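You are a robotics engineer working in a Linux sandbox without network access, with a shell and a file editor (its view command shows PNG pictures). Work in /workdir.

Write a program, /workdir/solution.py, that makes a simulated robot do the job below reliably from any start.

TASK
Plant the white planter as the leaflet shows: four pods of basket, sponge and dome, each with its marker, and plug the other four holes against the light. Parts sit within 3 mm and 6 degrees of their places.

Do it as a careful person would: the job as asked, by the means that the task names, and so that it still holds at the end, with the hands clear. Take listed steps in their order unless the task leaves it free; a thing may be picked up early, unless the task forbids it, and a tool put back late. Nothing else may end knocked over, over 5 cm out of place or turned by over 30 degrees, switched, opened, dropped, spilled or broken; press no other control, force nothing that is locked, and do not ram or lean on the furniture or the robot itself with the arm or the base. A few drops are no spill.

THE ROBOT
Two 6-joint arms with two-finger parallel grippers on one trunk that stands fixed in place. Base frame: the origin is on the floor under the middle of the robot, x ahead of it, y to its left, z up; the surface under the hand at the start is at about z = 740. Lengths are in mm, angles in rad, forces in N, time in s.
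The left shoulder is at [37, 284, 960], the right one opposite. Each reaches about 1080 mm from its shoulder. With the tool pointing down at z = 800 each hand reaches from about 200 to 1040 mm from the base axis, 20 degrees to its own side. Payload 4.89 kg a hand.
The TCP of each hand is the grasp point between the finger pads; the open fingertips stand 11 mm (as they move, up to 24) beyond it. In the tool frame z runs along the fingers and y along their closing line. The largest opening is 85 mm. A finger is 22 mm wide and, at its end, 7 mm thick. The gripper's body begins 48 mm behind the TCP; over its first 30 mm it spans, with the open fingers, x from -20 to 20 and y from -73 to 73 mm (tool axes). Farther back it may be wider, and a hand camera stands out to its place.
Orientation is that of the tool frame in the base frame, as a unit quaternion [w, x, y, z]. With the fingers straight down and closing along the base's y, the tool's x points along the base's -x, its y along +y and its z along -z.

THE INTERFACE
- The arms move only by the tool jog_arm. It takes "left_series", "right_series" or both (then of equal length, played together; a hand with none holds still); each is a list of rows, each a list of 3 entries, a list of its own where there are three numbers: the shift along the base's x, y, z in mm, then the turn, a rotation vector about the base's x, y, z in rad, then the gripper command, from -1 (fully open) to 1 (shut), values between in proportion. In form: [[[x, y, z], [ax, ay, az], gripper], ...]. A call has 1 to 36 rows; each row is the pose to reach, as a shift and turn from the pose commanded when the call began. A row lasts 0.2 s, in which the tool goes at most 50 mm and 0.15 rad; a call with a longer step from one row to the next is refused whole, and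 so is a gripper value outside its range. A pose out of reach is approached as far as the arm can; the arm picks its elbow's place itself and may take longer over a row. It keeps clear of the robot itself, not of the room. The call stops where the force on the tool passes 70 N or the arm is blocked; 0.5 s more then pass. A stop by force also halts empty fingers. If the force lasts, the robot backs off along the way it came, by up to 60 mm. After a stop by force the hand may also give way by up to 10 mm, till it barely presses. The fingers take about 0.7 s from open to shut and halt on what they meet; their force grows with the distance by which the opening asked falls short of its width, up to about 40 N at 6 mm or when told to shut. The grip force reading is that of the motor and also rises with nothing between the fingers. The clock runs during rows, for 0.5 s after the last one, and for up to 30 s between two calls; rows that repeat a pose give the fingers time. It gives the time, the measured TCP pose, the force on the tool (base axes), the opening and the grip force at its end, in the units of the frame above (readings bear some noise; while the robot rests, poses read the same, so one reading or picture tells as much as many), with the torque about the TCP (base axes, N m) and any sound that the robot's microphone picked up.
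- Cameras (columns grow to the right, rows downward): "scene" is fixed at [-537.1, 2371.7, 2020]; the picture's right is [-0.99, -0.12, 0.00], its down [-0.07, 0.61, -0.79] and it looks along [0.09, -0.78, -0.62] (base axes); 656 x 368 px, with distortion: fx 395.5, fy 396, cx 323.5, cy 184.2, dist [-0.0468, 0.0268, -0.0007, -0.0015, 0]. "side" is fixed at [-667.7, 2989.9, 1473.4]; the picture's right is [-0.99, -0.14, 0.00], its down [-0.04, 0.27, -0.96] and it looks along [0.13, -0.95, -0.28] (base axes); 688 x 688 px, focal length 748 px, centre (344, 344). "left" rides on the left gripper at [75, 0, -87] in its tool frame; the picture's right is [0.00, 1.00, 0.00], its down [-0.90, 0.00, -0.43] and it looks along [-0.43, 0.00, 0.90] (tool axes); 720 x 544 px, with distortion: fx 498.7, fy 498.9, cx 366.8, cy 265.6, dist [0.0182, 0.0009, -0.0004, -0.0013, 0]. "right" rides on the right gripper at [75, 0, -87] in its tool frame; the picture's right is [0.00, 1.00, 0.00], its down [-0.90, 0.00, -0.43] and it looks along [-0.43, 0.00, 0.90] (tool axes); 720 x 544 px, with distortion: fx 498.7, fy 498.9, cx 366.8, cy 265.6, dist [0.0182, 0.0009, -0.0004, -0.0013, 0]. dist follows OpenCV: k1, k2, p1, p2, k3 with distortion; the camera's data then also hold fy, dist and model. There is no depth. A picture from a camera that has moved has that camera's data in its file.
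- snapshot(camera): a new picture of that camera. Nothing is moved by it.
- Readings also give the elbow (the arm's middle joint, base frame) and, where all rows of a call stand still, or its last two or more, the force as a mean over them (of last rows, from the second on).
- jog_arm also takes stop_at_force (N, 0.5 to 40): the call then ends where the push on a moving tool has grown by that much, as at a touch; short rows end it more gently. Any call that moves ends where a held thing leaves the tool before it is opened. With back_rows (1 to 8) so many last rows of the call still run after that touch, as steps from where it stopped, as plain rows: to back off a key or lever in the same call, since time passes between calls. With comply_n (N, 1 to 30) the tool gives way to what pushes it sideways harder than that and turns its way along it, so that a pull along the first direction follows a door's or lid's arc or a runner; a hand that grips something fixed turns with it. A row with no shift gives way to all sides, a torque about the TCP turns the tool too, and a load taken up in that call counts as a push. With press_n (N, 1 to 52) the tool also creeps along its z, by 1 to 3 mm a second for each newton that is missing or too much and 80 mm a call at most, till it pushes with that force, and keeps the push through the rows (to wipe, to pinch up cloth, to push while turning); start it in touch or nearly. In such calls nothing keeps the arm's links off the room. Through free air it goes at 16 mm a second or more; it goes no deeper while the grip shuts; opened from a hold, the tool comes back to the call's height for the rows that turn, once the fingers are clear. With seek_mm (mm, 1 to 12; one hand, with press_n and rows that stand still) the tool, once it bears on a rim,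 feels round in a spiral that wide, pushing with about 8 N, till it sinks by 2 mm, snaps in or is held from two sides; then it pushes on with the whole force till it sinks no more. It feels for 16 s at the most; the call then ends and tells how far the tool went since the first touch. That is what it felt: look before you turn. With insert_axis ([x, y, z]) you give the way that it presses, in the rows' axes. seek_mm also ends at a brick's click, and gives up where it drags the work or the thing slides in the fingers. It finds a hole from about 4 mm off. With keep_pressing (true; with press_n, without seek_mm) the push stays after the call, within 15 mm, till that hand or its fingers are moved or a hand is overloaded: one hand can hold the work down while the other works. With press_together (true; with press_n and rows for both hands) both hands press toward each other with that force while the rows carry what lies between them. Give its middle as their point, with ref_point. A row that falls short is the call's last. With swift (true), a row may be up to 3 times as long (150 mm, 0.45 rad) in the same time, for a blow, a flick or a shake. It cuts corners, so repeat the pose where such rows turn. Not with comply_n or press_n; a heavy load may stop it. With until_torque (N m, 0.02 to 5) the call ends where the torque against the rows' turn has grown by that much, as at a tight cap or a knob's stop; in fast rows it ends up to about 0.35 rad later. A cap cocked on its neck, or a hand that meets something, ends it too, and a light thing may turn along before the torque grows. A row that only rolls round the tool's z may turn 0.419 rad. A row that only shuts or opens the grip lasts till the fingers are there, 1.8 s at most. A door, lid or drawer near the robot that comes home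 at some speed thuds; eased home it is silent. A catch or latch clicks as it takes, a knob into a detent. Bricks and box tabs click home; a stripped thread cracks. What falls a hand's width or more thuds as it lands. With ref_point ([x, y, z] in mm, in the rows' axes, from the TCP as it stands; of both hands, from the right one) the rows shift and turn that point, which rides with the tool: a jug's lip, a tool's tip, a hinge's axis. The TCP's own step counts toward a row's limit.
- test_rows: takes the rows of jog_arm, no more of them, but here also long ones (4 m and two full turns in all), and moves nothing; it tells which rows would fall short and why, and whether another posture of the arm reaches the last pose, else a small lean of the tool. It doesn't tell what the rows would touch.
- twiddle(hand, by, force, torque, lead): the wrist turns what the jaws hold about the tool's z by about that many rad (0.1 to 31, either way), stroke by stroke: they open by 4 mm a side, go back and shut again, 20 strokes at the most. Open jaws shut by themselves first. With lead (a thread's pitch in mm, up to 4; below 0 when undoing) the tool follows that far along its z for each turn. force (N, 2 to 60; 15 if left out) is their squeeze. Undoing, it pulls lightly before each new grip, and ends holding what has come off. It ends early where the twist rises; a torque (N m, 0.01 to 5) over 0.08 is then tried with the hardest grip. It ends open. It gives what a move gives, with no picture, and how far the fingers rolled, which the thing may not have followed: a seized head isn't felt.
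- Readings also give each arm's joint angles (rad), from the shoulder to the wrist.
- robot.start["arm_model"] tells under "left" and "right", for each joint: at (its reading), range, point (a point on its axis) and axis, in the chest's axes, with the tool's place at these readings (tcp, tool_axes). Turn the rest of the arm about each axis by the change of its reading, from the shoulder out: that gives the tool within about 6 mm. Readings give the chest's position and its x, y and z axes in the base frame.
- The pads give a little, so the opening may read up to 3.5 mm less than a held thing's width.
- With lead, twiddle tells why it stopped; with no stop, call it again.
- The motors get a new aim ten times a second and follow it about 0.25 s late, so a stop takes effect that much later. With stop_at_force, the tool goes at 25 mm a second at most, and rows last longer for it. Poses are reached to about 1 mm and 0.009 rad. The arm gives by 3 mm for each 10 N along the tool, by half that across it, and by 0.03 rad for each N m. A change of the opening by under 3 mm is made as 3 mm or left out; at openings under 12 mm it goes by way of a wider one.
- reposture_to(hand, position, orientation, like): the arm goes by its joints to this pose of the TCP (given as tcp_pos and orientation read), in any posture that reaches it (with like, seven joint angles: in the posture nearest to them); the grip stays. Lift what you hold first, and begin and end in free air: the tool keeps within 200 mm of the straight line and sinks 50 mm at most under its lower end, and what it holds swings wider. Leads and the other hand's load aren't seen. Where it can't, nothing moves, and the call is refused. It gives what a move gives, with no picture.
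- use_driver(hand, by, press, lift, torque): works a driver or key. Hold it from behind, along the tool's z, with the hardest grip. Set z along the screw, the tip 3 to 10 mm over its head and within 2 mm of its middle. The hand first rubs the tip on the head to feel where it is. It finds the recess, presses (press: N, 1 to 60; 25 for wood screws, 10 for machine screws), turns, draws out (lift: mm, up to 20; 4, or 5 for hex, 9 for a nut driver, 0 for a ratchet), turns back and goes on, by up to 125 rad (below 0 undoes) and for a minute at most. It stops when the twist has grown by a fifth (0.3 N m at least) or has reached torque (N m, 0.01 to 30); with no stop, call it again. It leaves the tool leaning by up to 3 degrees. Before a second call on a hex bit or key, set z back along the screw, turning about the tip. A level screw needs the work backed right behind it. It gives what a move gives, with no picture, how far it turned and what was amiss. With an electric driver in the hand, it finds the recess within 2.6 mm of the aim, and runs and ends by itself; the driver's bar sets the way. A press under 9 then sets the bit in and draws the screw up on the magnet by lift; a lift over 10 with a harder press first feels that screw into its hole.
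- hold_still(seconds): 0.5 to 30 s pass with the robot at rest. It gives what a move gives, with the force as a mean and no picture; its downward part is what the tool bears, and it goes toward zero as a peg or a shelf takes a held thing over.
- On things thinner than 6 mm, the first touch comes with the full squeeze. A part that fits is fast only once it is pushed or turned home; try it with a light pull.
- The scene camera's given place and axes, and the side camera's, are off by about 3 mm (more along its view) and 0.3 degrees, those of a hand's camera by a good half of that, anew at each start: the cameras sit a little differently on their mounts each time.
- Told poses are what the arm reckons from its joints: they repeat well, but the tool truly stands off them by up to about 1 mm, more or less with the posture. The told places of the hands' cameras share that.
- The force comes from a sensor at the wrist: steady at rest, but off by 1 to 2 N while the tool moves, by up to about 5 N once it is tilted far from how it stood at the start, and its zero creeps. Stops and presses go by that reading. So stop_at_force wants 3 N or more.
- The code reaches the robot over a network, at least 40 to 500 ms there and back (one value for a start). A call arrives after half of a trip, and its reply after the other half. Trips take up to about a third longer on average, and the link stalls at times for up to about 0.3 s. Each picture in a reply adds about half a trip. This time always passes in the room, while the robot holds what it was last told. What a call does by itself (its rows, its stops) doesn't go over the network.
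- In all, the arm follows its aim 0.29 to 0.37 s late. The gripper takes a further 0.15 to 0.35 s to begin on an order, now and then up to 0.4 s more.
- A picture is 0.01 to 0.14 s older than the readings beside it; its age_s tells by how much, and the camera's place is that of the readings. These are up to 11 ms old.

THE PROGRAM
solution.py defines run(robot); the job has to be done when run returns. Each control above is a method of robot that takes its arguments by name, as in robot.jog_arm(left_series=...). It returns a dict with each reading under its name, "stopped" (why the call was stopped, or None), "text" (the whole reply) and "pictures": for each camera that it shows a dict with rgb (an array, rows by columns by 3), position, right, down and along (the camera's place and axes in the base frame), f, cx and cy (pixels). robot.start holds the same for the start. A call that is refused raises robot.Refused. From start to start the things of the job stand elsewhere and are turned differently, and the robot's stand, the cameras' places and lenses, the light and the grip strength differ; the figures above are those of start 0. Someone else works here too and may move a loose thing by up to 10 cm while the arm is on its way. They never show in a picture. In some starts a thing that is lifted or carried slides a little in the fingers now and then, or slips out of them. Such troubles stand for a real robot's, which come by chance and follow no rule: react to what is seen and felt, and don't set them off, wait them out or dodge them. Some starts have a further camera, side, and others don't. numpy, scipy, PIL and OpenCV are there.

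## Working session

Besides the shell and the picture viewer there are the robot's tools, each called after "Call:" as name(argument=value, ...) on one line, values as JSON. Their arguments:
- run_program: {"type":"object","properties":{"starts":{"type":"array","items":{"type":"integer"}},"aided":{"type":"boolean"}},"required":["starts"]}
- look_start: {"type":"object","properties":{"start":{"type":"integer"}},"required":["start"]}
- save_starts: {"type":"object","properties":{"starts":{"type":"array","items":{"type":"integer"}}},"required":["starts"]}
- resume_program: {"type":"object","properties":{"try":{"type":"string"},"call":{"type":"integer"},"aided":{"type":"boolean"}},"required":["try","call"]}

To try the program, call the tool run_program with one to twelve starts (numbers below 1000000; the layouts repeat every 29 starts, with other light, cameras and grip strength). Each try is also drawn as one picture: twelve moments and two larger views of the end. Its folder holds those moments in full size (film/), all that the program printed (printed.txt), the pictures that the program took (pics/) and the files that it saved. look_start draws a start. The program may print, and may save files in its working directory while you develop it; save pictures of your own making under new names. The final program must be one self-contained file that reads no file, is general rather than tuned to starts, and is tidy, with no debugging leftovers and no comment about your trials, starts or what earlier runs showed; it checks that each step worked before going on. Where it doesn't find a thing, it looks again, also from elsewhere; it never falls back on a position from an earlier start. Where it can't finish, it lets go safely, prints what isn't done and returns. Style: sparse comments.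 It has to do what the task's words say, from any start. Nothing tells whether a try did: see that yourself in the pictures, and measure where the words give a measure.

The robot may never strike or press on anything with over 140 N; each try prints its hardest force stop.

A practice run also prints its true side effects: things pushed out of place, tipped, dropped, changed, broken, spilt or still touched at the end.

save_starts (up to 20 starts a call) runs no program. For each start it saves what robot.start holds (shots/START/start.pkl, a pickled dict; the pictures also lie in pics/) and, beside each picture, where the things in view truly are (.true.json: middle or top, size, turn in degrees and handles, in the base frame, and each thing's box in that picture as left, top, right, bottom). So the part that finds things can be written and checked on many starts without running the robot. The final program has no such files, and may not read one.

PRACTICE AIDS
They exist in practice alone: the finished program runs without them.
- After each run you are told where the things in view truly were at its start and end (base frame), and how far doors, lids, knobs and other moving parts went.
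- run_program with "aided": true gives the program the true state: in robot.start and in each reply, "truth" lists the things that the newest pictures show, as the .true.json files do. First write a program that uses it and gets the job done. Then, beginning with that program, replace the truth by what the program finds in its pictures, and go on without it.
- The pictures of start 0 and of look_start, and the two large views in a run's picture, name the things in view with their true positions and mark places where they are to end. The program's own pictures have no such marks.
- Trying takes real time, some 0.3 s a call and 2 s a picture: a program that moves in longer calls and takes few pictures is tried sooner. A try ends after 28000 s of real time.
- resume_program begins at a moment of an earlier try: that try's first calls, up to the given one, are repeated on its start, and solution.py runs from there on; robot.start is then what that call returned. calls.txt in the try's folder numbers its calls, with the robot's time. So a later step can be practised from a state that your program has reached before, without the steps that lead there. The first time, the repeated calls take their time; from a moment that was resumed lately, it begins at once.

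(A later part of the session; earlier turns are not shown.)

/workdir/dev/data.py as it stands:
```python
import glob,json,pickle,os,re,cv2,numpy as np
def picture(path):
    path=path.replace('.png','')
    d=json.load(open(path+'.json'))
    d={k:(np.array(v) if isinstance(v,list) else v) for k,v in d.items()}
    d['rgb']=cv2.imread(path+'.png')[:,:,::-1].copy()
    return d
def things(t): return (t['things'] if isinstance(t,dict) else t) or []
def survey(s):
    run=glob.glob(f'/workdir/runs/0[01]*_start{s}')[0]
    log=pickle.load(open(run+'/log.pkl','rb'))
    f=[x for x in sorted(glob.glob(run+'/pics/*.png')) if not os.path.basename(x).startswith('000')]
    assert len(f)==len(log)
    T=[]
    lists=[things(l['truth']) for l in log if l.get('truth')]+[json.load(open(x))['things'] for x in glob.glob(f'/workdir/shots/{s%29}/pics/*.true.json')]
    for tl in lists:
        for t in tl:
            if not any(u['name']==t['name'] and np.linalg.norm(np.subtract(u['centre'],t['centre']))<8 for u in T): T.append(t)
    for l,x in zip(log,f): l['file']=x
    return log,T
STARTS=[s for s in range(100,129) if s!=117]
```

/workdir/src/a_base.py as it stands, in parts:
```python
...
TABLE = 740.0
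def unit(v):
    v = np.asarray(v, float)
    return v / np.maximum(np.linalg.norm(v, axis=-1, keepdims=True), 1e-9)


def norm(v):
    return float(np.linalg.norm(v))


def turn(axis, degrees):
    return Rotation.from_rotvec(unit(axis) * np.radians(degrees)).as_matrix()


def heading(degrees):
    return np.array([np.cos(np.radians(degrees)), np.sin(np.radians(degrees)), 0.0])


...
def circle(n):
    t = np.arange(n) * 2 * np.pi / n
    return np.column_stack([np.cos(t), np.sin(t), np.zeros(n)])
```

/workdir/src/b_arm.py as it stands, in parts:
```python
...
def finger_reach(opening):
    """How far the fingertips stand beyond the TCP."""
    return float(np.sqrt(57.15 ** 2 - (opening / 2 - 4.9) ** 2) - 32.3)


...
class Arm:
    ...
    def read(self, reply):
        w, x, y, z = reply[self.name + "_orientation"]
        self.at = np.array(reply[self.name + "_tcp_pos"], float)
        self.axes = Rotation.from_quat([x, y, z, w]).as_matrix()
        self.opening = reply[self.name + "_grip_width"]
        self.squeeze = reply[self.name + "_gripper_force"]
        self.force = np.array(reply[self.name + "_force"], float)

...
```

View /workdir/pics/m.png

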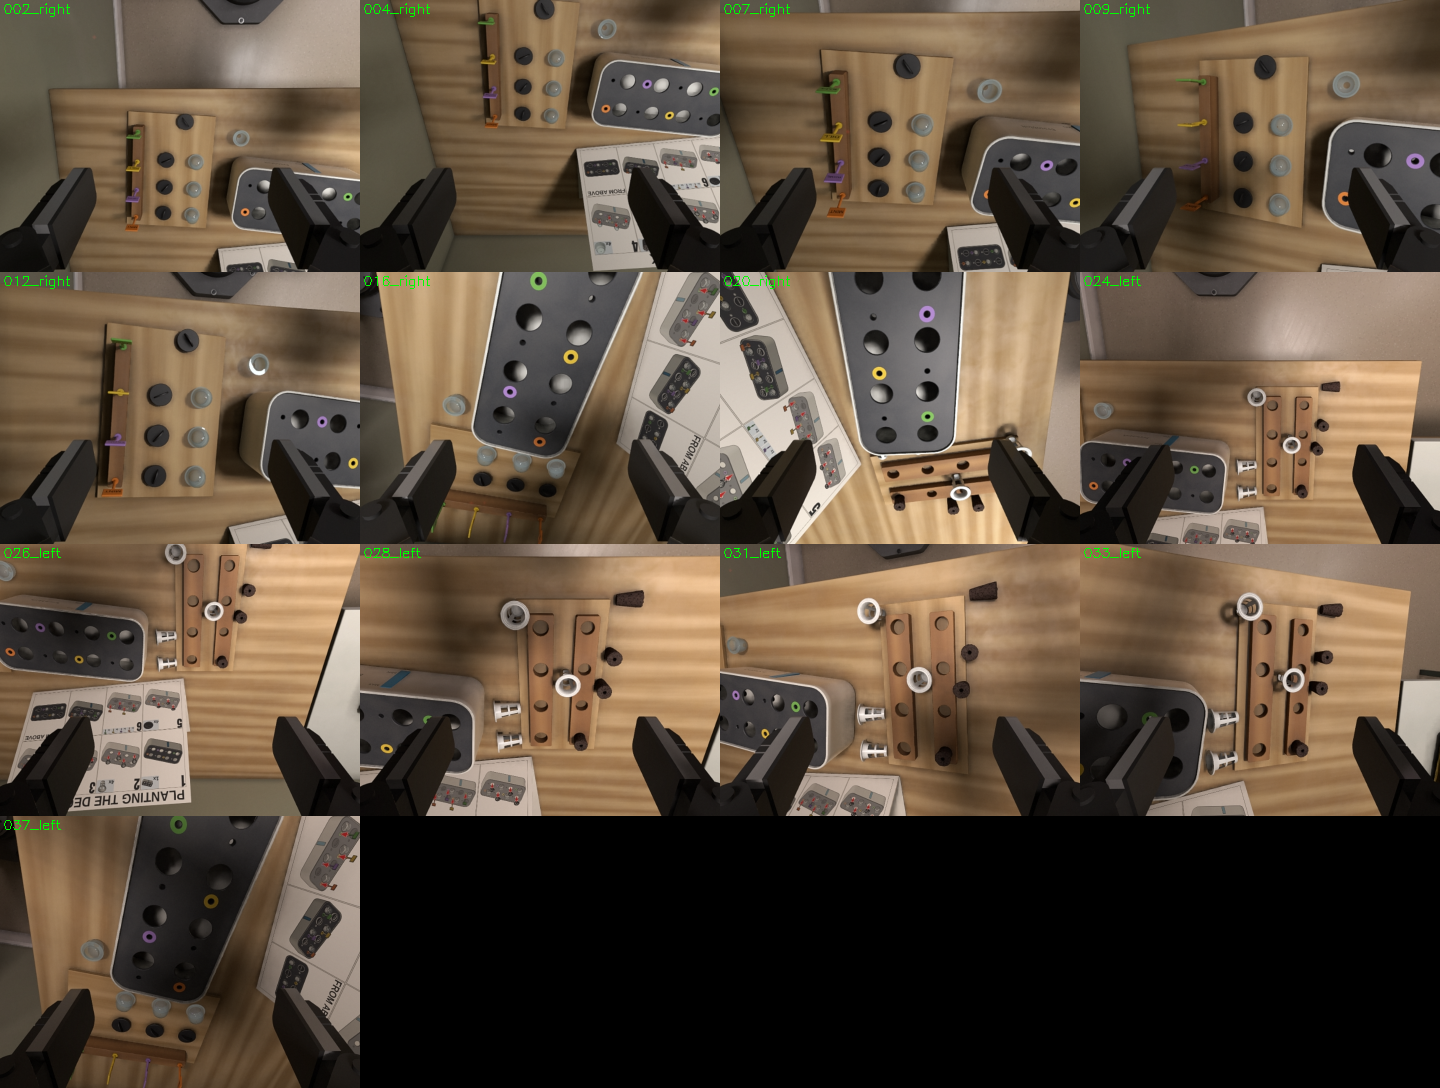

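```bash
cd /workdir && cat runs/010_start104/pics/002_right.json; echo; cat > src/c_view.py <<'EOF'
# ---------------------------------------------------------------- pictures

def ramp(values, low, high):
    return np.clip((values - low) / (high - low), 0, 1)


def smooth(image, sigma):
    """A wide Gaussian blur, done on a smaller copy."""
    small = cv2.resize(image, None, fx=0.125, fy=0.125, interpolation=cv2.INTER_AREA)
    return cv2.resize(cv2.GaussianBlur(small, (0, 0), sigma / 8), image.shape[::-1])


def sample(image, pixels):
    """Interpolated values at these pixels, NaN outside the picture."""
    flat = pixels.reshape(-1, 2).astype(np.float32)
    padded = np.resize(flat, (-(-len(flat) // 1024), 1024, 2))
    values = cv2.remap(image, padded, None, cv2.INTER_LINEAR, borderValue=np.nan)
    return values.ravel()[:len(flat)].reshape(pixels.shape[:-1])


def box_corners(low, high):
    return np.array([[x, y, z] for x in (low[0], high[0]) for y in (low[1], high[1])
                     for z in (low[2], high[2])], float)


def finger_boxes(opening):
    """Boxes that hold the finger on the +y side: pad, backing, links."""
    inner, tip = opening / 2, finger_reach(opening)
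    return [((-11, inner, tip - 38), (11, inner + 7.5, tip)),
            ((-11, inner, tip - 38), (11, inner + 14.5, tip - 6)),
            ((-14, inner, tip - 52), (14, inner + 27, tip - 33)),
            ((-20, 0, -78), (20, min(73, inner + 45), tip - 52))]


class View:
    """One picture of a hand camera, freed of distortion and split into light and colour."""

    def __init__(self, arm, picture):
        self.arm, self.tool = arm, (arm.at, arm.axes)
        self.focal = np.array([picture["f"], picture.get("fy", picture["f"])])
        self.middle = np.array([picture["cx"], picture["cy"]])
        lens = np.array([[self.focal[0], 0, self.middle[0]], [0, self.focal[1], self.middle[1]], [0, 0, 1]])
        self.rgb = cv2.undistort(picture["rgb"], lens, np.array(picture.get("dist", np.zeros(5)), float))
        self.told_at = np.array(picture["position"], float)
        self.told_axes = Rotation.from_matrix([picture[k] for k in ("right", "down", "along")]).as_matrix()
        self.mount(arm.mount_error)

        logs = np.log(cv2.GaussianBlur(self.rgb.astype(np.float32), (0, 0), 0.7) + 4)
        self.light = logs.mean(axis=2)
        self.warm = logs[..., 0] - logs[..., 2]
        self.green = 2 * logs[..., 1] - logs[..., 0] - logs[..., 2]
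        self.hidden = np.ones(self.light.shape, bool)
        self.hidden[3:-3, 3:-3] = False
        for side in (1, -1):
            for box in finger_boxes(arm.opening):
                corners = arm.at + box_corners(*box) * [1, side, 1] @ arm.axes.T
                self.hidden |= self.outline(corners, grow=6)

    def mount(self, error):
        self.at = self.told_at + error[:3] @ self.told_axes
        self.axes = Rotation.from_rotvec(error[3:]).as_matrix() @ self.told_axes

    def project(self, points):
        local = (points - self.at) @ self.axes.T
        return local[..., :2] / np.maximum(local[..., 2:], 1.0) * self.focal + self.middle

    def rays(self, pixels):
        flat = (pixels - self.middle) / self.focal
        return unit(np.concatenate([flat, np.ones_like(flat[..., :1])], axis=-1) @ self.axes)

    def outline(self, points, grow=0):
        """The pixels that the convex hull of these points covers."""
        mask = np.zeros(self.rgb.shape[:2], np.uint8)
        hull = cv2.convexHull(np.clip(self.project(points), -2e4, 2e4).round().astype(np.int32))
        cv2.fillConvexPoly(mask, hull, 1)
        if grow:
            cv2.polylines(mask, [hull], True, 1, 2 * grow)
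        return mask > 0

    def seen(self, image):
        return np.where(self.hidden, np.nan, image).astype(np.float32)
EOF
cat > dev/lib.py <<'EOF'
import sys,glob,types,numpy as np,cv2,time
sys.path.insert(0,'/workdir/dev')
import data
src=''.join(open(f).read()+'\n' for f in sorted(glob.glob('/workdir/src/[a-y]_*.py')))
open('/tmp/built.py','w').write(src)
exec(compile(src,'/tmp/built.py','exec'),globals())
class FakeArm:
    def __init__(s,name): s.name=name; s.mount_error=np.zeros(6); s.wood=None; s.sign=1 if name=='left' else -1
def load(s,tags=None,arms=('left','right')):
    log,T=data.survey(s); A={n:FakeArm(n) for n in('left','right')}; V=[]
    for l in log:
        if (tags and l['tag'] not in tags) or l['arm'] not in arms: continue
        a=A[l['arm']]; a.at,a.axes,a.opening=l['at'],l['axes'],l['opening']
        v=View(a,data.picture(l['file'])); v.tag=l['tag']; v.file=l['file']; V.append(v)
    return V,T,A
def truth(T,name): return [t for t in T if t['name']==name]
def sheet(ims,cols,path='/workdir/pics/m.png',scale=1):
    ims=[cv2.cvtColor(i,cv2.COLOR_GRAY2RGB) if i.ndim==2 else i for i in ims]
    ims=[cv2.resize(i,None,fx=scale,fy=scale,interpolation=cv2.INTER_AREA if scale<1 else cv2.INTER_CUBIC) for i in ims]
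    while len(ims)%cols: ims.append(ims[0]*0)
    cv2.imwrite(path,np.vstack([np.hstack(ims[i:i+cols]) for i in range(0,len(ims),cols)])[:,:,::-1])
def u8(a,lo,hi): return (np.nan_to_num(np.clip((a-lo)/(hi-lo),0,1),nan=.5)*255).astype(np.uint8)
EOF
cat > dev/t1.py <<'EOF'
from lib import *
u,v=np.meshgrid(np.arange(-170,170,.25),np.arange(85,-85,-.25))
acc=np.zeros(u.shape+(3,));n=np.zeros(u.shape)
for s in data.STARTS:
    V,T,A=load(s,['cal']); p=truth(T,'white planter')[0]
    if s==100: print(p)
    P=np.array(p['centre'])*[1,1,0]+u[...,None]*heading(p['yaw'])+v[...,None]*heading(p['yaw']+90)+Z*832
    for w in V:
        px=w.project(P); ok=np.isfinite(sample(w.seen(w.light),px))
        c=cv2.remap(w.rgb,px.astype(np.float32),None,cv2.INTER_LINEAR)
        acc+=c*ok[...,None]; n+=ok
im=(acc/np.maximum(n,1)[...,None]).astype(np.uint8); np.save('/tmp/deck.npy',im)
sheet([im],1)
EOF
cd dev && python t1.py
```

```text
{"position": [467.3, -279.9, 1337.9], "right": [0.0013, 1.0, -0.0005], "down": [0.9742, -0.0013, 0.2258], "along": [0.2258, -0.0008, -0.9742], "f": 498.7, "cx": 366.8, "cy": 265.6, "fy": 498.9, "dist": [0.0182, 0.0009, -0.0004, -0.0013, 0], "model": "radial", "age_s": 0.125}
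{'name': 'white planter', 'centre': [463.0, -11.0, 787.0], 'size': [315.0, 150.0, 95.0], 'yaw': -88.0, 'tilt': 0, 'foot_top_z': [740.0, 835.0], 'box': [130, 338, 164, 370]}
```

View /workdir/pics/m.png

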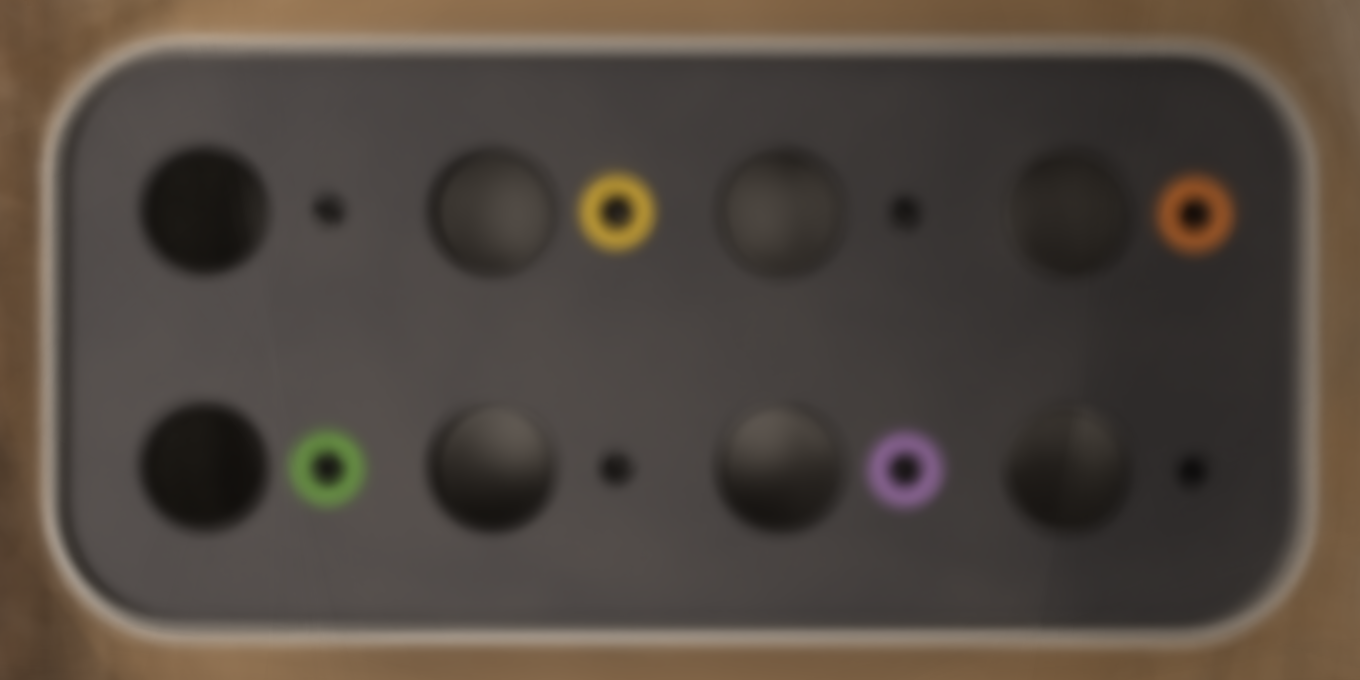

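```bash
cd /workdir/dev && cat > t2.py <<'EOF'
from lib import *
for s in data.STARTS[::2]:
    V,T,A=load(s); p=truth(T,'white planter')[0]
    out=f'{s} '
    for name in('right','left'):
        W=[v for v in V if v.arm.name==name]
        r=[]
        for w in W:
            x=w.warm[~w.hidden]; top=np.percentile(x,88); m=x>top-.12
            wd=np.median(x[m]); g=np.median(w.green[~w.hidden][m]); li=np.median(w.light[~w.hidden][m])
            P=np.array(p['centre'])*[1,1,0]+np.arange(-140,140,10)[:,None]*heading(p['yaw'])+Z*832
            d=sample(w.seen(w.light),w.project(P))
            r.append((wd,g,li,np.nanmedian(d)-li if np.isfinite(d).any() else np.nan,np.nanmedian(sample(w.seen(w.warm),w.project(P))) if np.isfinite(d).any() else np.nan))
        r=np.array(r); out+=' | '+' '.join('%.2f..%.2f'%(np.nanmin(c),np.nanmax(c)) for c in r.T)
    print(out)
EOF
python t2.py
```

```text
100  | 0.58..0.64 0.09..0.11 4.38..4.76 -0.39..0.21 0.06..0.08 | 0.59..0.66 0.06..0.09 4.30..4.72 -0.96..-0.10 0.07..0.12
102  | 0.67..0.76 0.15..0.18 4.21..4.61 -0.20..0.13 0.16..0.18 | 0.66..0.74 0.11..0.13 4.30..4.72 -1.23..-0.14 0.15..0.21
104  | 0.47..0.57 0.10..0.13 4.47..5.01 -0.41..-0.01 -0.00..0.01 | 0.56..0.63 0.07..0.09 4.37..4.73 -1.58..-0.48 0.05..0.20
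106  | 0.57..0.62 0.11..0.13 4.28..4.69 -0.96..0.48 0.03..0.10 | 0.63..0.70 0.07..0.09 4.41..4.80 -0.69..-0.36 0.12..0.16
108  | 0.49..0.57 0.11..0.13 4.47..4.89 -0.41..-0.08 -0.01..0.01 | 0.59..0.64 0.09..0.11 4.38..4.63 -1.15..-0.22 0.06..0.14
110  | 0.62..0.68 0.10..0.12 4.45..4.87 -0.37..0.04 0.11..0.13 | 0.64..0.71 0.09..0.11 4.35..4.76 -1.10..-0.14 0.12..0.21
112  | 0.65..0.71 0.07..0.09 4.29..4.72 -0.34..0.25 0.11..0.15 | 0.64..0.71 0.09..0.12 4.37..4.69 -0.98..-0.15 0.12..0.18
114  | 0.54..0.60 0.10..0.12 4.45..4.84 -0.30..-0.12 0.02..0.04 | 0.61..0.66 0.10..0.11 4.43..4.70 -0.81..-0.41 0.08..0.14
116  | 0.66..0.72 0.11..0.13 4.28..4.85 -0.65..-0.13 0.15..0.19 | 0.49..0.57 0.11..0.14 4.07..4.64 -1.19..-0.09 -0.04..0.02
119  | 0.62..0.71 0.09..0.11 4.26..4.78 -0.42..-0.02 0.12..0.13 | 0.63..0.69 0.09..0.11 4.35..4.64 -1.17..-0.27 0.11..0.19
121  | 0.65..0.73 0.14..0.16 4.18..4.60 -0.84..0.01 0.10..0.17 | 0.64..0.72 0.10..0.12 4.33..4.72 -3.10..-0.42 0.02..0.21
123  | 0.54..0.62 0.12..0.14 4.34..4.86 -0.37..0.26 0.03..0.06 | 0.57..0.65 0.07..0.09 4.32..4.81 -0.92..-0.11 0.06..0.11
125  | 0.59..0.64 0.11..0.13 4.33..4.82 -1.12..0.37 0.05..0.15 | 0.55..0.63 0.09..0.11 4.35..4.63 -0.71..-0.27 0.03..0.08
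127  | 0.58..0.67 0.08..0.11 4.39..4.80 -0.68..-0.10 0.09..0.13 | 0.64..0.73 0.07..0.10 4.12..4.67 -1.15..-0.11 0.13..0.19
```

```bash
cd /workdir
cd dev && cat > t3.py <<'EOF'
from lib import *
ims=[]
for s in (104,112,121):
    V,T,A=load(s,['over0'])
    for w in V:
        x=w.warm[~w.hidden]; top=np.percentile(x,88); m=x>top-.12
        wd=np.median(x[m]); g=np.median(w.green[~w.hidden][m])
        red=((w.warm-wd)-(w.green-g))/2
        rgb=w.rgb.copy(); rgb[w.hidden]=rgb[w.hidden]//2+[0,0,100]
        ims+=[rgb,u8(wd-w.warm,0,.55),u8(g-w.green,0,.16)]
    if s==104:
        for t in T:
            if 'board' in t['name'] or 'leaf' in t['name']: print(t)
sheet(ims,3,scale=.55)
EOF
python t3.py
```

```text
(no output)
```

View /workdir/pics/m.png

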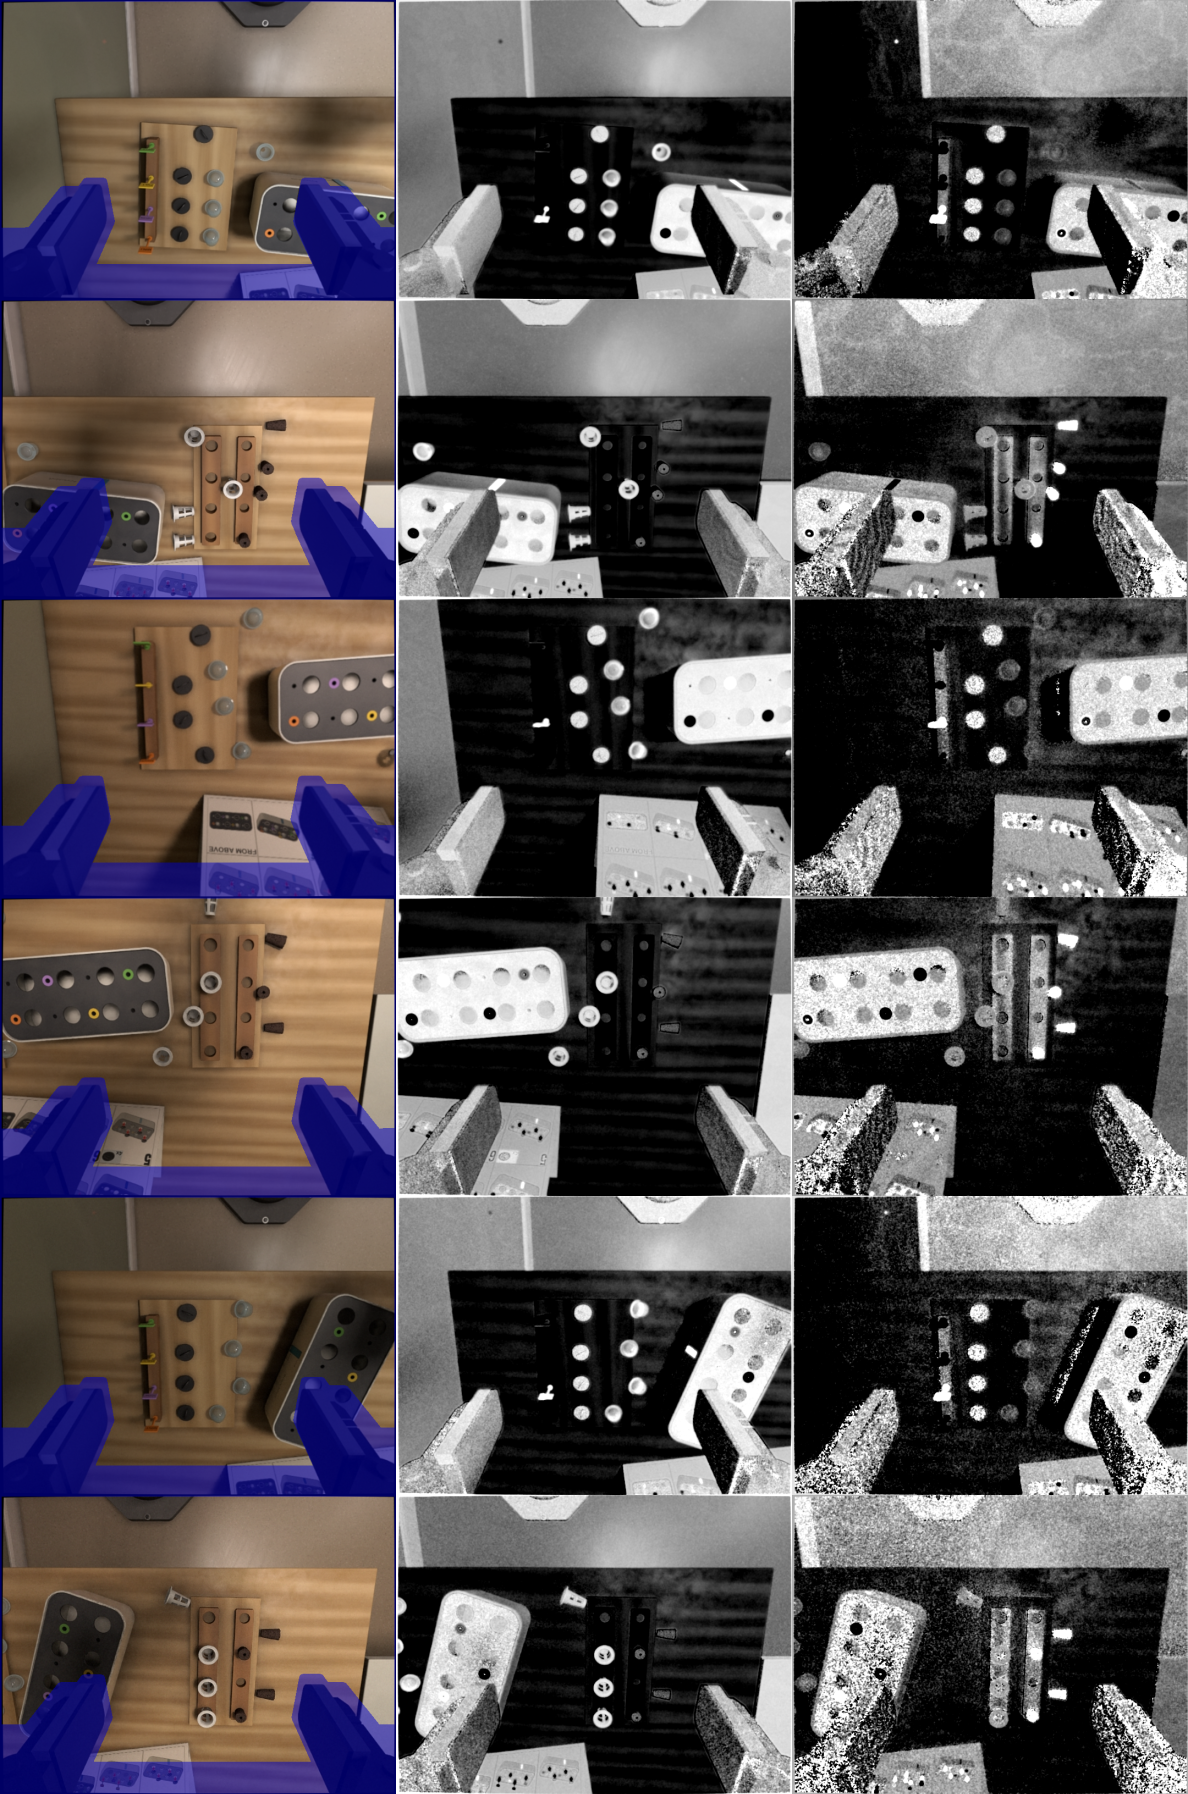

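```bash
cd /workdir && cat > src/c_view.py <<'EOF'
# ---------------------------------------------------------------- pictures

def ramp(values, low, high):
    return np.clip((values - low) / (high - low), 0, 1)


def blur(image, sigma):
    if sigma < 8:
        return cv2.GaussianBlur(image, (0, 0), sigma)
    small = cv2.resize(image, None, fx=0.125, fy=0.125, interpolation=cv2.INTER_AREA)
    return cv2.resize(cv2.GaussianBlur(small, (0, 0), sigma / 8), image.shape[::-1])


def sample(image, pixels):
    """Interpolated values at these pixels, NaN outside the picture."""
    flat = pixels.reshape(-1, 2).astype(np.float32)
    padded = np.resize(flat, (-(-len(flat) // 1024), 1024, 2))
    values = cv2.remap(image, padded, None, cv2.INTER_LINEAR, borderValue=np.nan)
    return values.ravel()[:len(flat)].reshape(pixels.shape[:-1])


def known_mean(values, axis=None, default=np.nan):
    count = np.isfinite(values).sum(axis)
    return np.where(count > 0, np.nansum(values, axis) / np.maximum(count, 1), default)


def box_corners(low, high):
    return np.array([[x, y, z] for x in (low[0], high[0]) for y in (low[1], high[1])
                     for z in (low[2], high[2])], float)


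def finger_boxes(opening):
    """Boxes that hold the finger on the +y side: pad, backing, link."""
    inner, tip = opening / 2, finger_reach(opening)
    return [((-11, inner, tip - 38), (11, inner + 7.5, tip)),
            ((-11, inner, tip - 38), (11, inner + 14.5, tip - 6)),
            ((-14, max(inner - 4, 0), tip - 56), (14, inner + 27, tip - 36))]


class View:
    """One picture of a hand camera, freed of distortion, its colours taken relative to the table's wood."""

    def __init__(self, arm, picture):
        self.arm, self.tool = arm, (arm.at, arm.axes)
        self.focal = np.array([picture["f"], picture.get("fy", picture["f"])])
        self.middle = np.array([picture["cx"], picture["cy"]])
        lens = np.array([[self.focal[0], 0, self.middle[0]], [0, self.focal[1], self.middle[1]], [0, 0, 1]])
        rgb = cv2.undistort(picture["rgb"], lens, np.array(picture.get("dist", np.zeros(5)), float))
        self.told_at = np.array(picture["position"], float)
        self.told_axes = Rotation.from_matrix([picture[k] for k in ("right", "down", "along")]).as_matrix()
        self.mount(arm.mount_error)

        self.hidden = np.ones(rgb.shape[:2], bool)
        self.hidden[4:-4, 4:-4] = False
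        for side in (1, -1):
            for box in finger_boxes(arm.opening):
                self.hidden |= self.outline(arm.at + box_corners(*box) * [1, side, 1] @ arm.axes.T, grow=6)

        self.rgb = cv2.GaussianBlur(rgb.astype(np.float32), (0, 0), 0.7)
        red, green, blue = np.log(self.rgb + 2).transpose(2, 0, 1)
        warm, greenish = red - blue, 2 * green - red - blue
        if arm.wood is None:
            wood = ~self.hidden & (warm > np.percentile(warm[~self.hidden], 88) - 0.12)
            arm.wood = float(np.median(warm[wood])), float(np.median(greenish[wood]))
        self.pale, self.green = arm.wood[0] - warm, greenish - arm.wood[1]
        self.light = (red + green + blue) / 3
        self.wood = ~self.hidden & (abs(self.pale) < 0.12) & (abs(self.green) < 0.06)
        weight = self.wood.astype(np.float32) + 1e-4 * ~self.hidden + 1e-8
        self.bright = self.light - blur(self.light * weight, 24) / blur(weight, 24)

    def mount(self, error):
        self.at = self.told_at + error[:3] @ self.told_axes
        self.axes = Rotation.from_rotvec(error[3:]).as_matrix() @ self.told_axes

    def project(self, points):
        local = (points - self.at) @ self.axes.T
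        return local[..., :2] / np.maximum(local[..., 2:], 1.0) * self.focal + self.middle

    def rays(self, pixels):
        flat = (pixels - self.middle) / self.focal
        return unit(np.concatenate([flat, np.ones_like(flat[..., :1])], axis=-1) @ self.axes)

    def on_level(self, pixels, z):
        rays = self.rays(pixels)
        return self.at + rays * ((z - self.at[2]) / rays[..., 2])[..., None]

    def outline(self, points, grow=0):
        """The pixels that the convex hull of these points covers."""
        mask = np.zeros(self.hidden.shape, np.uint8)
        hull = cv2.convexHull(np.clip(self.project(points), -2e4, 2e4).round().astype(np.int32))
        cv2.fillConvexPoly(mask, hull, 1)
        if grow:
            cv2.polylines(mask, [hull], True, 1, 2 * grow)
        return mask > 0

    def seen(self, image, hidden=False):
        return np.where(self.hidden | hidden, np.nan, image).astype(np.float32)


def climb(score, start, spread, rounds=8, tries=120):
    """Random search for the highest score near start; score takes many guesses at once."""
    random = np.random.default_rng(0)
    best, spread = np.array(start, float), np.array(spread, float)
    for _ in range(rounds):
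        guesses = best + random.standard_normal((tries, len(best))) * spread
        guesses[0] = best
        top = guesses[np.argsort(-score(guesses))[:tries // 8]]
        best = np.average(top, axis=0, weights=np.linspace(1, 0.1, len(top)) ** 2)
        spread = 0.35 * spread + 0.65 * top.std(axis=0)
    return best, float(score(best[None])[0])
EOF
cat > src/d_fixtures.py <<'EOF'
# ---------------------------------------------------------------- planter, boards, leaflet

DECK, RIM, BOARD = TABLE + 92, TABLE + 95, TABLE + 9
HOLES = np.array([[u, v, DECK] for u in (-119, -47, 25, 97) for v in (-32, 32)], float)
SLOTS = HOLES + 31 * X
HOLE_RADIUS, SLOT_RADIUS, RING_RADIUS = 16.0, 3.75, 9.5
CELL = 4.0
GROUND = np.stack(np.meshgrid(np.arange(120, 1240, CELL), np.arange(-820, 820, CELL), indexing="ij"), axis=-1)


def placed(points, pose):
    """Points of a thing that stands at (x, y, yaw); for several poses, a set of points each."""
    x, y, yaw = np.moveaxis(np.asarray(pose, float), -1, 0)[..., None]
    c, s = np.cos(np.radians(yaw)), np.sin(np.radians(yaw))
    u, v, z = np.transpose(points)
    return np.stack([x + c * u - s * v, y + s * u + c * v, z + 0 * x], axis=-1)


def rounded_box(half_u, half_v, corner, z, spacing):
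    """Points around a box with round corners, and their outward normals."""
    points, normals = [], []
    for quarter in range(4):
        a, b = (half_u, half_v)[quarter % 2], (half_v, half_u)[quarter % 2]
        side = np.linspace(corner - b, b - corner, max(2, int(2 * (b - corner) / spacing)))
        bend = np.array([heading(t) for t in np.linspace(0, 90, int(1.6 * corner / spacing) + 2)[1:-1]])
        bend = bend.reshape(-1, 3)
        spin = turn(Z, 90 * quarter).T
        points += [(a * X + side[:, None] * Y) @ spin, ([a - corner, b - corner, 0] + corner * bend) @ spin]
        normals += [np.tile(X @ spin, (len(side), 1)), bend @ spin]
    return np.vstack(points) + z * Z, np.vstack(normals)


def from_above(views, images, z):
    """The mean of the images over the level plane at this height."""
    points = np.dstack([GROUND, np.full(GROUND.shape[:2], z)])
    return known_mean(np.array([sample(image, view.project(points)) for view, image in zip(views, images)]), 0)


def locate(views, images, inside, outside, yaws, allowed=True):
    """Poses (x, y, yaw), best first, at which the images are high inside and low outside."""
    points = np.vstack([inside, outside])
    weights = np.r_[np.full(len(inside), 1 / len(inside)), np.full(len(outside), -1 / len(outside))]
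    layers = {z: np.nan_to_num(from_above(views, images, z) - 0.5).astype(np.float32) for z in set(points[:, 2])}
    half = int(np.hypot(*points.T[:2]).max() / CELL) + 1
    found = []
    for yaw in yaws:
        cells = np.round(placed(points, (0, 0, yaw))[:, :2] / CELL).astype(int) + half
        score = 0
        for z, layer in layers.items():
            kernel = np.zeros((2 * half + 1,) * 2, np.float32)
            np.add.at(kernel, tuple(cells.T), weights * (points[:, 2] == z))
            score = score + cv2.filter2D(layer, -1, kernel, borderType=cv2.BORDER_CONSTANT)
        score = np.where(allowed, score, -1)
        best = np.unravel_index(np.argmax(score), score.shape)
        found.append((score[best], *GROUND[best], yaw))

    def contrast(poses):
        at = placed(points, poses)
        values = np.array([sample(image, view.project(at)) for view, image in zip(views, images)])
        return known_mean(values, 0, 0.5) @ weights
    return climb(contrast, max(found)[1:], (3, 3, 1.5), rounds=5)


def deck_edges():
    """Points on the edges in the deck, their outward normals, and whether the outside is lighter (0: either)."""
    rim, rim_normals = rounded_box(155.3, 72.6, 30, DECK + 1.5, 7)
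    groups = [(rim, rim_normals, 1)]
    for hole, slot in zip(HOLES, SLOTS):
        groups += [(hole + HOLE_RADIUS * circle(24), circle(24), 0), (slot + SLOT_RADIUS * circle(8), circle(8), 1),
                   (slot + RING_RADIUS * circle(16), circle(16), -1)]
    return (np.vstack([g[0] for g in groups]), np.vstack([g[1] for g in groups]),
            np.concatenate([np.full(len(g[0]), g[2]) for g in groups]))


EDGE_POINTS, EDGE_NORMALS, EDGE_SENSE = deck_edges()


def find_edges(view, image, pose, reach):
    """The deck's edges that show within reach of their places: their numbers and pixels."""
    steps = np.linspace(-reach, reach, 25)
    lines = EDGE_POINTS[:, None] + steps[:, None] * EDGE_NORMALS[:, None]
    profile = sample(image, view.project(placed(lines.reshape(-1, 3), pose))).reshape(len(lines), -1)
    whole = np.isfinite(profile).all(axis=1)
    slope = np.gradient(np.nan_to_num(profile), steps, axis=1)
    slope = np.where(EDGE_SENSE[:, None] == 0, abs(slope), slope * EDGE_SENSE[:, None])
    peak = slope.argmax(axis=1)
    near = (abs(np.arange(25) - peak[:, None]) * (steps[1] - steps[0]) < 1.1) * np.maximum(slope, 0) ** 2
    shift = near @ steps / np.maximum(near.sum(axis=1), 1e-9)
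    strong = slope.max(axis=1) * norm(view.at[2] - DECK) / 300 > 0.09 * np.nan_to_num(profile).mean(axis=1) + 1.5
    index = np.flatnonzero(whole & strong & (peak > 1) & (peak < 23))
    points = EDGE_POINTS[index] + shift[index, None] * EDGE_NORMALS[index]
    return index, view.project(placed(points, pose))


def fit_planter(views, pose, reaches=(8, 4, 2.5, 2), calibrate=False, covered=None):
    """Moves the pose, and if asked the camera's mount, onto the edges. Also gives how many of them fit."""
    covered = covered or [False] * len(views)
    images = [view.seen(view.rgb.max(axis=2), mask) for view, mask in zip(views, covered)]
    state = np.r_[pose, views[0].arm.mount_error] if calibrate else np.array(pose, float)
    spread = np.array([50, 50, 20, 1.2, 1.2, 1.2, 0.002, 0.002, 0.002])[:len(state)]
    expected = np.r_[pose, np.zeros(6)][:len(state)]

    def misses(state):
        result = []
        for view, (index, pixels) in zip(views, edges):
            if calibrate:
                view.mount(state[3:])
            off = view.on_level(pixels, EDGE_POINTS[index, 2]) - placed(EDGE_POINTS[index], state[:3])
            result.append((off * placed(EDGE_NORMALS[index], (0, 0, state[2]))).sum(axis=1))
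        return np.concatenate(result)

    for reach in reaches:
        edges = [find_edges(view, image, state[:3], reach) for view, image in zip(views, images)]
        for _ in range(4):
            miss = misses(state)
            slopes = np.column_stack([(misses(state + step) - miss) * 1e3 for step in np.diag(spread) * 1e-3])
            weight = 0.5 / (1 + (miss / (0.2 * reach)) ** 2) ** 2
            normal = slopes.T @ (slopes * weight[:, None]) + np.eye(len(state))
            state = state - spread * np.linalg.solve(normal, slopes.T @ (miss * weight) + (state - expected) / spread)
    miss = misses(state)
    if calibrate:
        views[0].arm.mount_error = state[3:]
    return state[:3], int((abs(miss) < 0.6).sum())


def find_planter(views):
    images = [view.seen(ramp(view.pale, 0.3, 0.45)) for view in views]
    inside = np.vstack([rounded_box(a, a - 82, 25, DECK, 12)[0] for a in (150, 125)])
    outside = np.vstack([rounded_box(a, a - 82, 35, DECK, 12)[0] for a in (164, 176)])
    pose, contrast = locate(views, images, inside, outside, range(-90, 90, 4))
    fits = [fit_planter(views, pose + [0, 0, flip]) for flip in (0, 180)]
    return max(fits, key=lambda fit: fit[1]), contrast, fits
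EOF
cd dev && cat > t4.py <<'EOF'
from lib import *
for s in data.STARTS:
    V,T,A=load(s,['over0','over1','cal']); p=truth(T,'white planter')[0]; tp=np.r_[p['centre'][:2],p['yaw']]
    t=time.time()
    (pose,n),c,fits=find_planter([v for v in V if v.tag!='cal'])
    e=lambda q:np.round(np.r_[q[:2]-tp[:2],(q[2]-tp[2]+180)%360-180],1)
    out=f'{s} c{c:.2f} {[f[1] for f in fits]} {e(pose)} t{time.time()-t:.1f}'
    for name in('right','left'):
        W=[v for v in V if v.tag=='cal' and v.arm.name==name]
        if not W: continue
        q,n=fit_planter(W,pose,calibrate=True); m=A[name].mount_error
        singles=np.array([fit_planter([w],q,(2,2))[0] for w in W])
        out+=f' | {len(W)} n{n} {e(q)} m{m[:3].round(1)} {np.degrees(m[3:]).round(2)} sd{np.ptp(singles,axis=0)[:2].max():.1f}'
    print(out)
EOF
python t4.py
```

```text
100 c0.98 [273, 127] [-1.8 -0.9  0.4] t0.8 | 3 n911 [ 0.6 -1.1  0.6] m[-0.1  0.5  0.5] [-0.01 -0.   -0.  ] sd0.3 | 3 n885 [-0.1  0.3  0.5] m[-0.5  0.8 -1.8] [0.01 0.04 0.01] sd0.1
101 c0.94 [414, 166] [ 1.1  3.6 -0.1] t0.8 | 3 n960 [ 0.7  1.  -0.3] m[ 0.8 -1.6  2.5] [-0.08 -0.    0.01] sd0.1 | 3 n896 [ 0.   1.2 -0.1] m[-1.1 -0.2 -2.2] [0.02 0.02 0.  ] sd0.3
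102 c0.80 [143, 480] [-2.8  0.1  0.1] t0.6 | 2 n588 [-0.5  1.   0.2] m[-1.4  0.3 -0.3] [0.02 0.06 0.01] sd0.0 | 3 n844 [-1.2 -0.3  0. ] m[-1.3  1.5  0.6] [0.04 0.04 0.  ] sd0.3
103 c0.89 [213, 401] [-1.3 -1.9  0.6] t0.5 | 3 n899 [-1.2 -0.4  0.6] m[ 0.4 -0.1 -1.5] [-0.01 -0.03 -0.01] sd0.2 | 2 n456 [ 0.  -0.5  0.5] m[-0.5 -1.3 -2.6] [-0.06  0.03  0.  ] sd0.1
104 c0.86 [128, 455] [ 0.9 -0.7  0. ] t0.8 | 2 n573 [ 0.5 -0.6  0.2] m[ 0.4  0.5 -0.2] [-0.02 -0.02 -0.  ] sd0.0 | 1 n211 [0.1 2.  0.1] m[-0.  -0.8  1.4] [-0.05  0.    0.  ] sd0.0
105 c0.92 [397, 130] [-1.5 -1.8 -0.4] t0.8 | 3 n882 [ 0.7  0.9 -0.4] m[-0.9  0.4  0.1] [0.01 0.08 0.02] sd0.1 | 3 n878 [-0.   1.  -0.5] m[ 1.2 -0.2  0.1] [-0.02 -0.06 -0.01] sd0.1
106 c0.89 [632, 147] [-0.3 -0.2 -0.5] t0.8 | 3 n949 [ 0.6 -1.  -0.5] m[ 0.4 -0.1 -0.2] [-0.03  0.03  0.02] sd0.1 | 3 n951 [-1.1  0.3 -0.3] m[ 0.8 -1.   0.2] [-0.03 -0.02  0.  ] sd0.1
107 c0.93 [333, 110] [ 1.7 -2.3  0.3] t0.7 | 3 n931 [1.5 1.8 0.5] m[ 0.7 -0.4  0.5] [-0.04  0.04  0.02] sd0.3 | 3 n908 [ 0.2 -0.   0.4] m[ 0.8 -0.3  0.9] [-0.07 -0.07 -0.02] sd0.3
108 c0.92 [260, 150] [-2.5 -0.9  0.1] t0.5 | 2 n552 [ 1.2 -0.2  0. ] m[-0.3  0.7  1.1] [0.   0.02 0.  ] sd0.0 | 2 n482 [-0.3  0.3 -0.1] m[0.5 1.5 0.3] [ 0.06 -0.02 -0.  ] sd0.1
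109 c0.92 [515, 164] [-0.3 -1.7 -0.2] t0.7 | 3 n909 [ 1.   1.7 -0.2] m[0.9 0.7 1.4] [-0.01 -0.05 -0.01] sd0.1 | 3 n877 [-0.3  1.1 -0.2] m[ 2.  -0.1 -1.4] [-0.   -0.07 -0.01] sd0.4
110 c0.91 [526, 181] [ 0.8 -0.6  0.4] t0.8 | 3 n863 [ 0.7 -0.3  0.2] m[-1.8  1.  -5. ] [0.03 0.07 0.01] sd0.3 | 3 n896 [-0.2  0.7  0.4] m[ 0.5 -0.3  0.4] [-0.06 -0.02 -0.  ] sd0.1
111 c0.90 [385, 174] [ 1.4 -1.   0. ] t0.8 | 2 n550 [ 0.5 -0.7 -0.1] m[-1.8 -1.7  1.2] [-0.12  0.1   0.02] sd0.1 | 2 n511 [-0.7 -0.9 -0.1] m[-0.3 -0.7 -0.1] [-0.08  0.03  0.01] sd0.0
112 c0.96 [272, 81] [-1.6 -2.7  0. ] t0.8 | 3 n877 [ 0.7  1.2 -0. ] m[-0.2 -0.3 -0.2] [-0.07 -0.    0.  ] sd0.3 | 3 n844 [ 0.4 -0.6  0.1] m[0.1 0.9 2.2] [ 0.04 -0.03 -0.01] sd0.5
113 c0.92 [370, 181] [-1.4  0.1 -0. ] t0.8 | 2 n520 [ 0.8  0.4 -0. ] m[-0.   1.2  2.6] [0.04 0.01 0.01] sd0.2 | 2 n512 [-0.4  0.4 -0.3] m[ 1.3  0.4 -1.5] [ 0.02 -0.06 -0.01] sd0.0
114 c0.93 [429, 118] [-1.1 -0.4 -0.6] t0.8 | 3 n941 [ 0.1 -1.  -0.6] m[-0.1  1.2  1.9] [0.08 0.04 0.02] sd0.1 | 2 n671 [-0.1 -0.  -0.3] m[0.5 0.2 1.3] [-0.   -0.02 -0.  ] sd0.0
115 c0.97 [128, 465] [ 1.5 -0.8 -0.1] t0.8 | 3 n898 [ 0.  -0.2  0. ] m[-1.1 -1.3 -2.7] [-0.14  0.05  0.01] sd0.6 | 3 n890 [-0.9  0.4 -0.2] m[-0.1 -2.2  0.9] [-0.13  0.02  0.01] sd0.1
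116 c0.92 [161, 410] [-1.5 -3.1 -0.5] t0.8 | 3 n904 [ 0.6  0.9 -0.5] m[ 2.1 -0.2 -1.5] [-0.05 -0.09 -0.01] sd0.1 | 3 n899 [-0.4 -0.  -0.7] m[ 1.5  0.7 -0.2] [ 0.01 -0.08 -0.02] sd0.0
118 c0.96 [128, 93] [-2.   0.3  1.2] t0.8 | 3 n898 [-0.4 -0.2  0. ] m[ 0.8 -1.6 -1.4] [-0.13 -0.04 -0.01] sd0.4 | 3 n872 [ 0.   0.1 -0.3] m[-0.2  1.8  2.1] [0.08 0.02 0.01] sd0.3
119 c0.95 [157, 321] [ 0.5  0.8 -0.2] t0.8 | 2 n527 [ 1.2 -0.4 -0.1] m[1.8 0.2 2.7] [-0.01 -0.08 -0.01] sd0.2 | 2 n470 [ 0.6  1.6 -0.2] m[-0.6  0.2 -2.1] [0.01 0.03 0.01] sd0.0
120 c0.88 [555, 135] [-0.7 -3.2 -0. ] t0.8 | 3 n951 [-0.4  0.3  0.1] m[ 1.3 -0.7 -0.6] [-0.05 -0.08 -0.02] sd0.1 | 3 n911 [-0.6 -0.7 -0. ] m[ 0.5 -0.6  2. ] [-0.03 -0.07 -0.02] sd0.3
121 c0.83 [438, 175] [ 1.4  1.3 -0.3] t0.8 | 3 n972 [-0.8 -0.1 -0.5] m[-0.1 -1.5  0. ] [-0.1   0.02  0.01] sd0.1 | 3 n921 [-0.4  0.3 -0.6] m[0.3 0.1 1.9] [ 0.02 -0.03 -0.  ] sd0.3
122 c0.98 [163, 367] [-0.9  0.4  0.3] t0.5 | 3 n958 [-0.   0.6  0.2] m[-0.1  0.5 -0. ] [-0.04 -0.01 -0.  ] sd0.3 | 3 n858 [ 0.8 -0.6  0.1] m[0.3 0.6 2.8] [-0.02 -0.02 -0.01] sd0.5
123 c0.98 [406, 118] [-3.2 -1.1 -0.2] t0.6 | 3 n880 [-1.   0.7 -0.5] m[ 0.9  1.2 -2.4] [-0.   -0.03  0.  ] sd0.1 | 3 n847 [-0.6  0.2 -0.4] m[0.3 1.2 1.1] [ 0.03 -0.01  0.  ] sd0.1
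124 c0.96 [295, 138] [-1.7  0.5 -0.5] t0.6 | 3 n897 [-1.9  0.2 -0.3] m[-0.7 -0.2 -0.4] [-0.06  0.04  0.01] sd0.1 | 3 n850 [-0.4 -1.5 -0.3] m[ 0.5  0.4 -1.8] [-0.   -0.03 -0.  ] sd0.2
125 c0.93 [658, 177] [-2.8 -1.4 -0.3] t0.8 | 3 n957 [-1.5 -0.  -0.3] m[ 0.5  1.  -2.9] [ 0.03 -0.03 -0.  ] sd0.2 | 3 n943 [ 0.5 -0.4 -0.4] m[0.2 1.3 0.7] [0.07 0.01 0.01] sd0.1
126 c0.93 [549, 146] [-0.   0.5 -0.4] t0.8 | 3 n903 [-1.   0.4 -0.5] m[-0.1  0.  -0.9] [-0.06 -0.01 -0.  ] sd0.5 | 3 n944 [ 0.3  0.3 -0.5] m[ 0.2 -0.6  0.7] [-0.06  0.02  0.01] sd0.1
127 c0.93 [498, 138] [ 0.9 -3.9 -0.1] t0.8 | 3 n906 [1.4 1.  0. ] m[2.6 0.4 1.8] [-0.04 -0.12 -0.02] sd0.2 | 3 n849 [-0.1 -0.5 -0. ] m[ 1.7 -0.4 -0.6] [-0.07 -0.08 -0.01] sd0.4
128 c0.95 [367, 121] [0.1 0.5 0.1] t0.6 | 3 n948 [ 0.8  0.  -0.3] m[-0.6 -1.  -1.1] [-0.04  0.05  0.01] sd0.2 | 3 n863 [ 0.   0.4 -0.5] m[ 0.3  0.2 -2.1] [ 0.01 -0.03 -0.01] sd0.2
```

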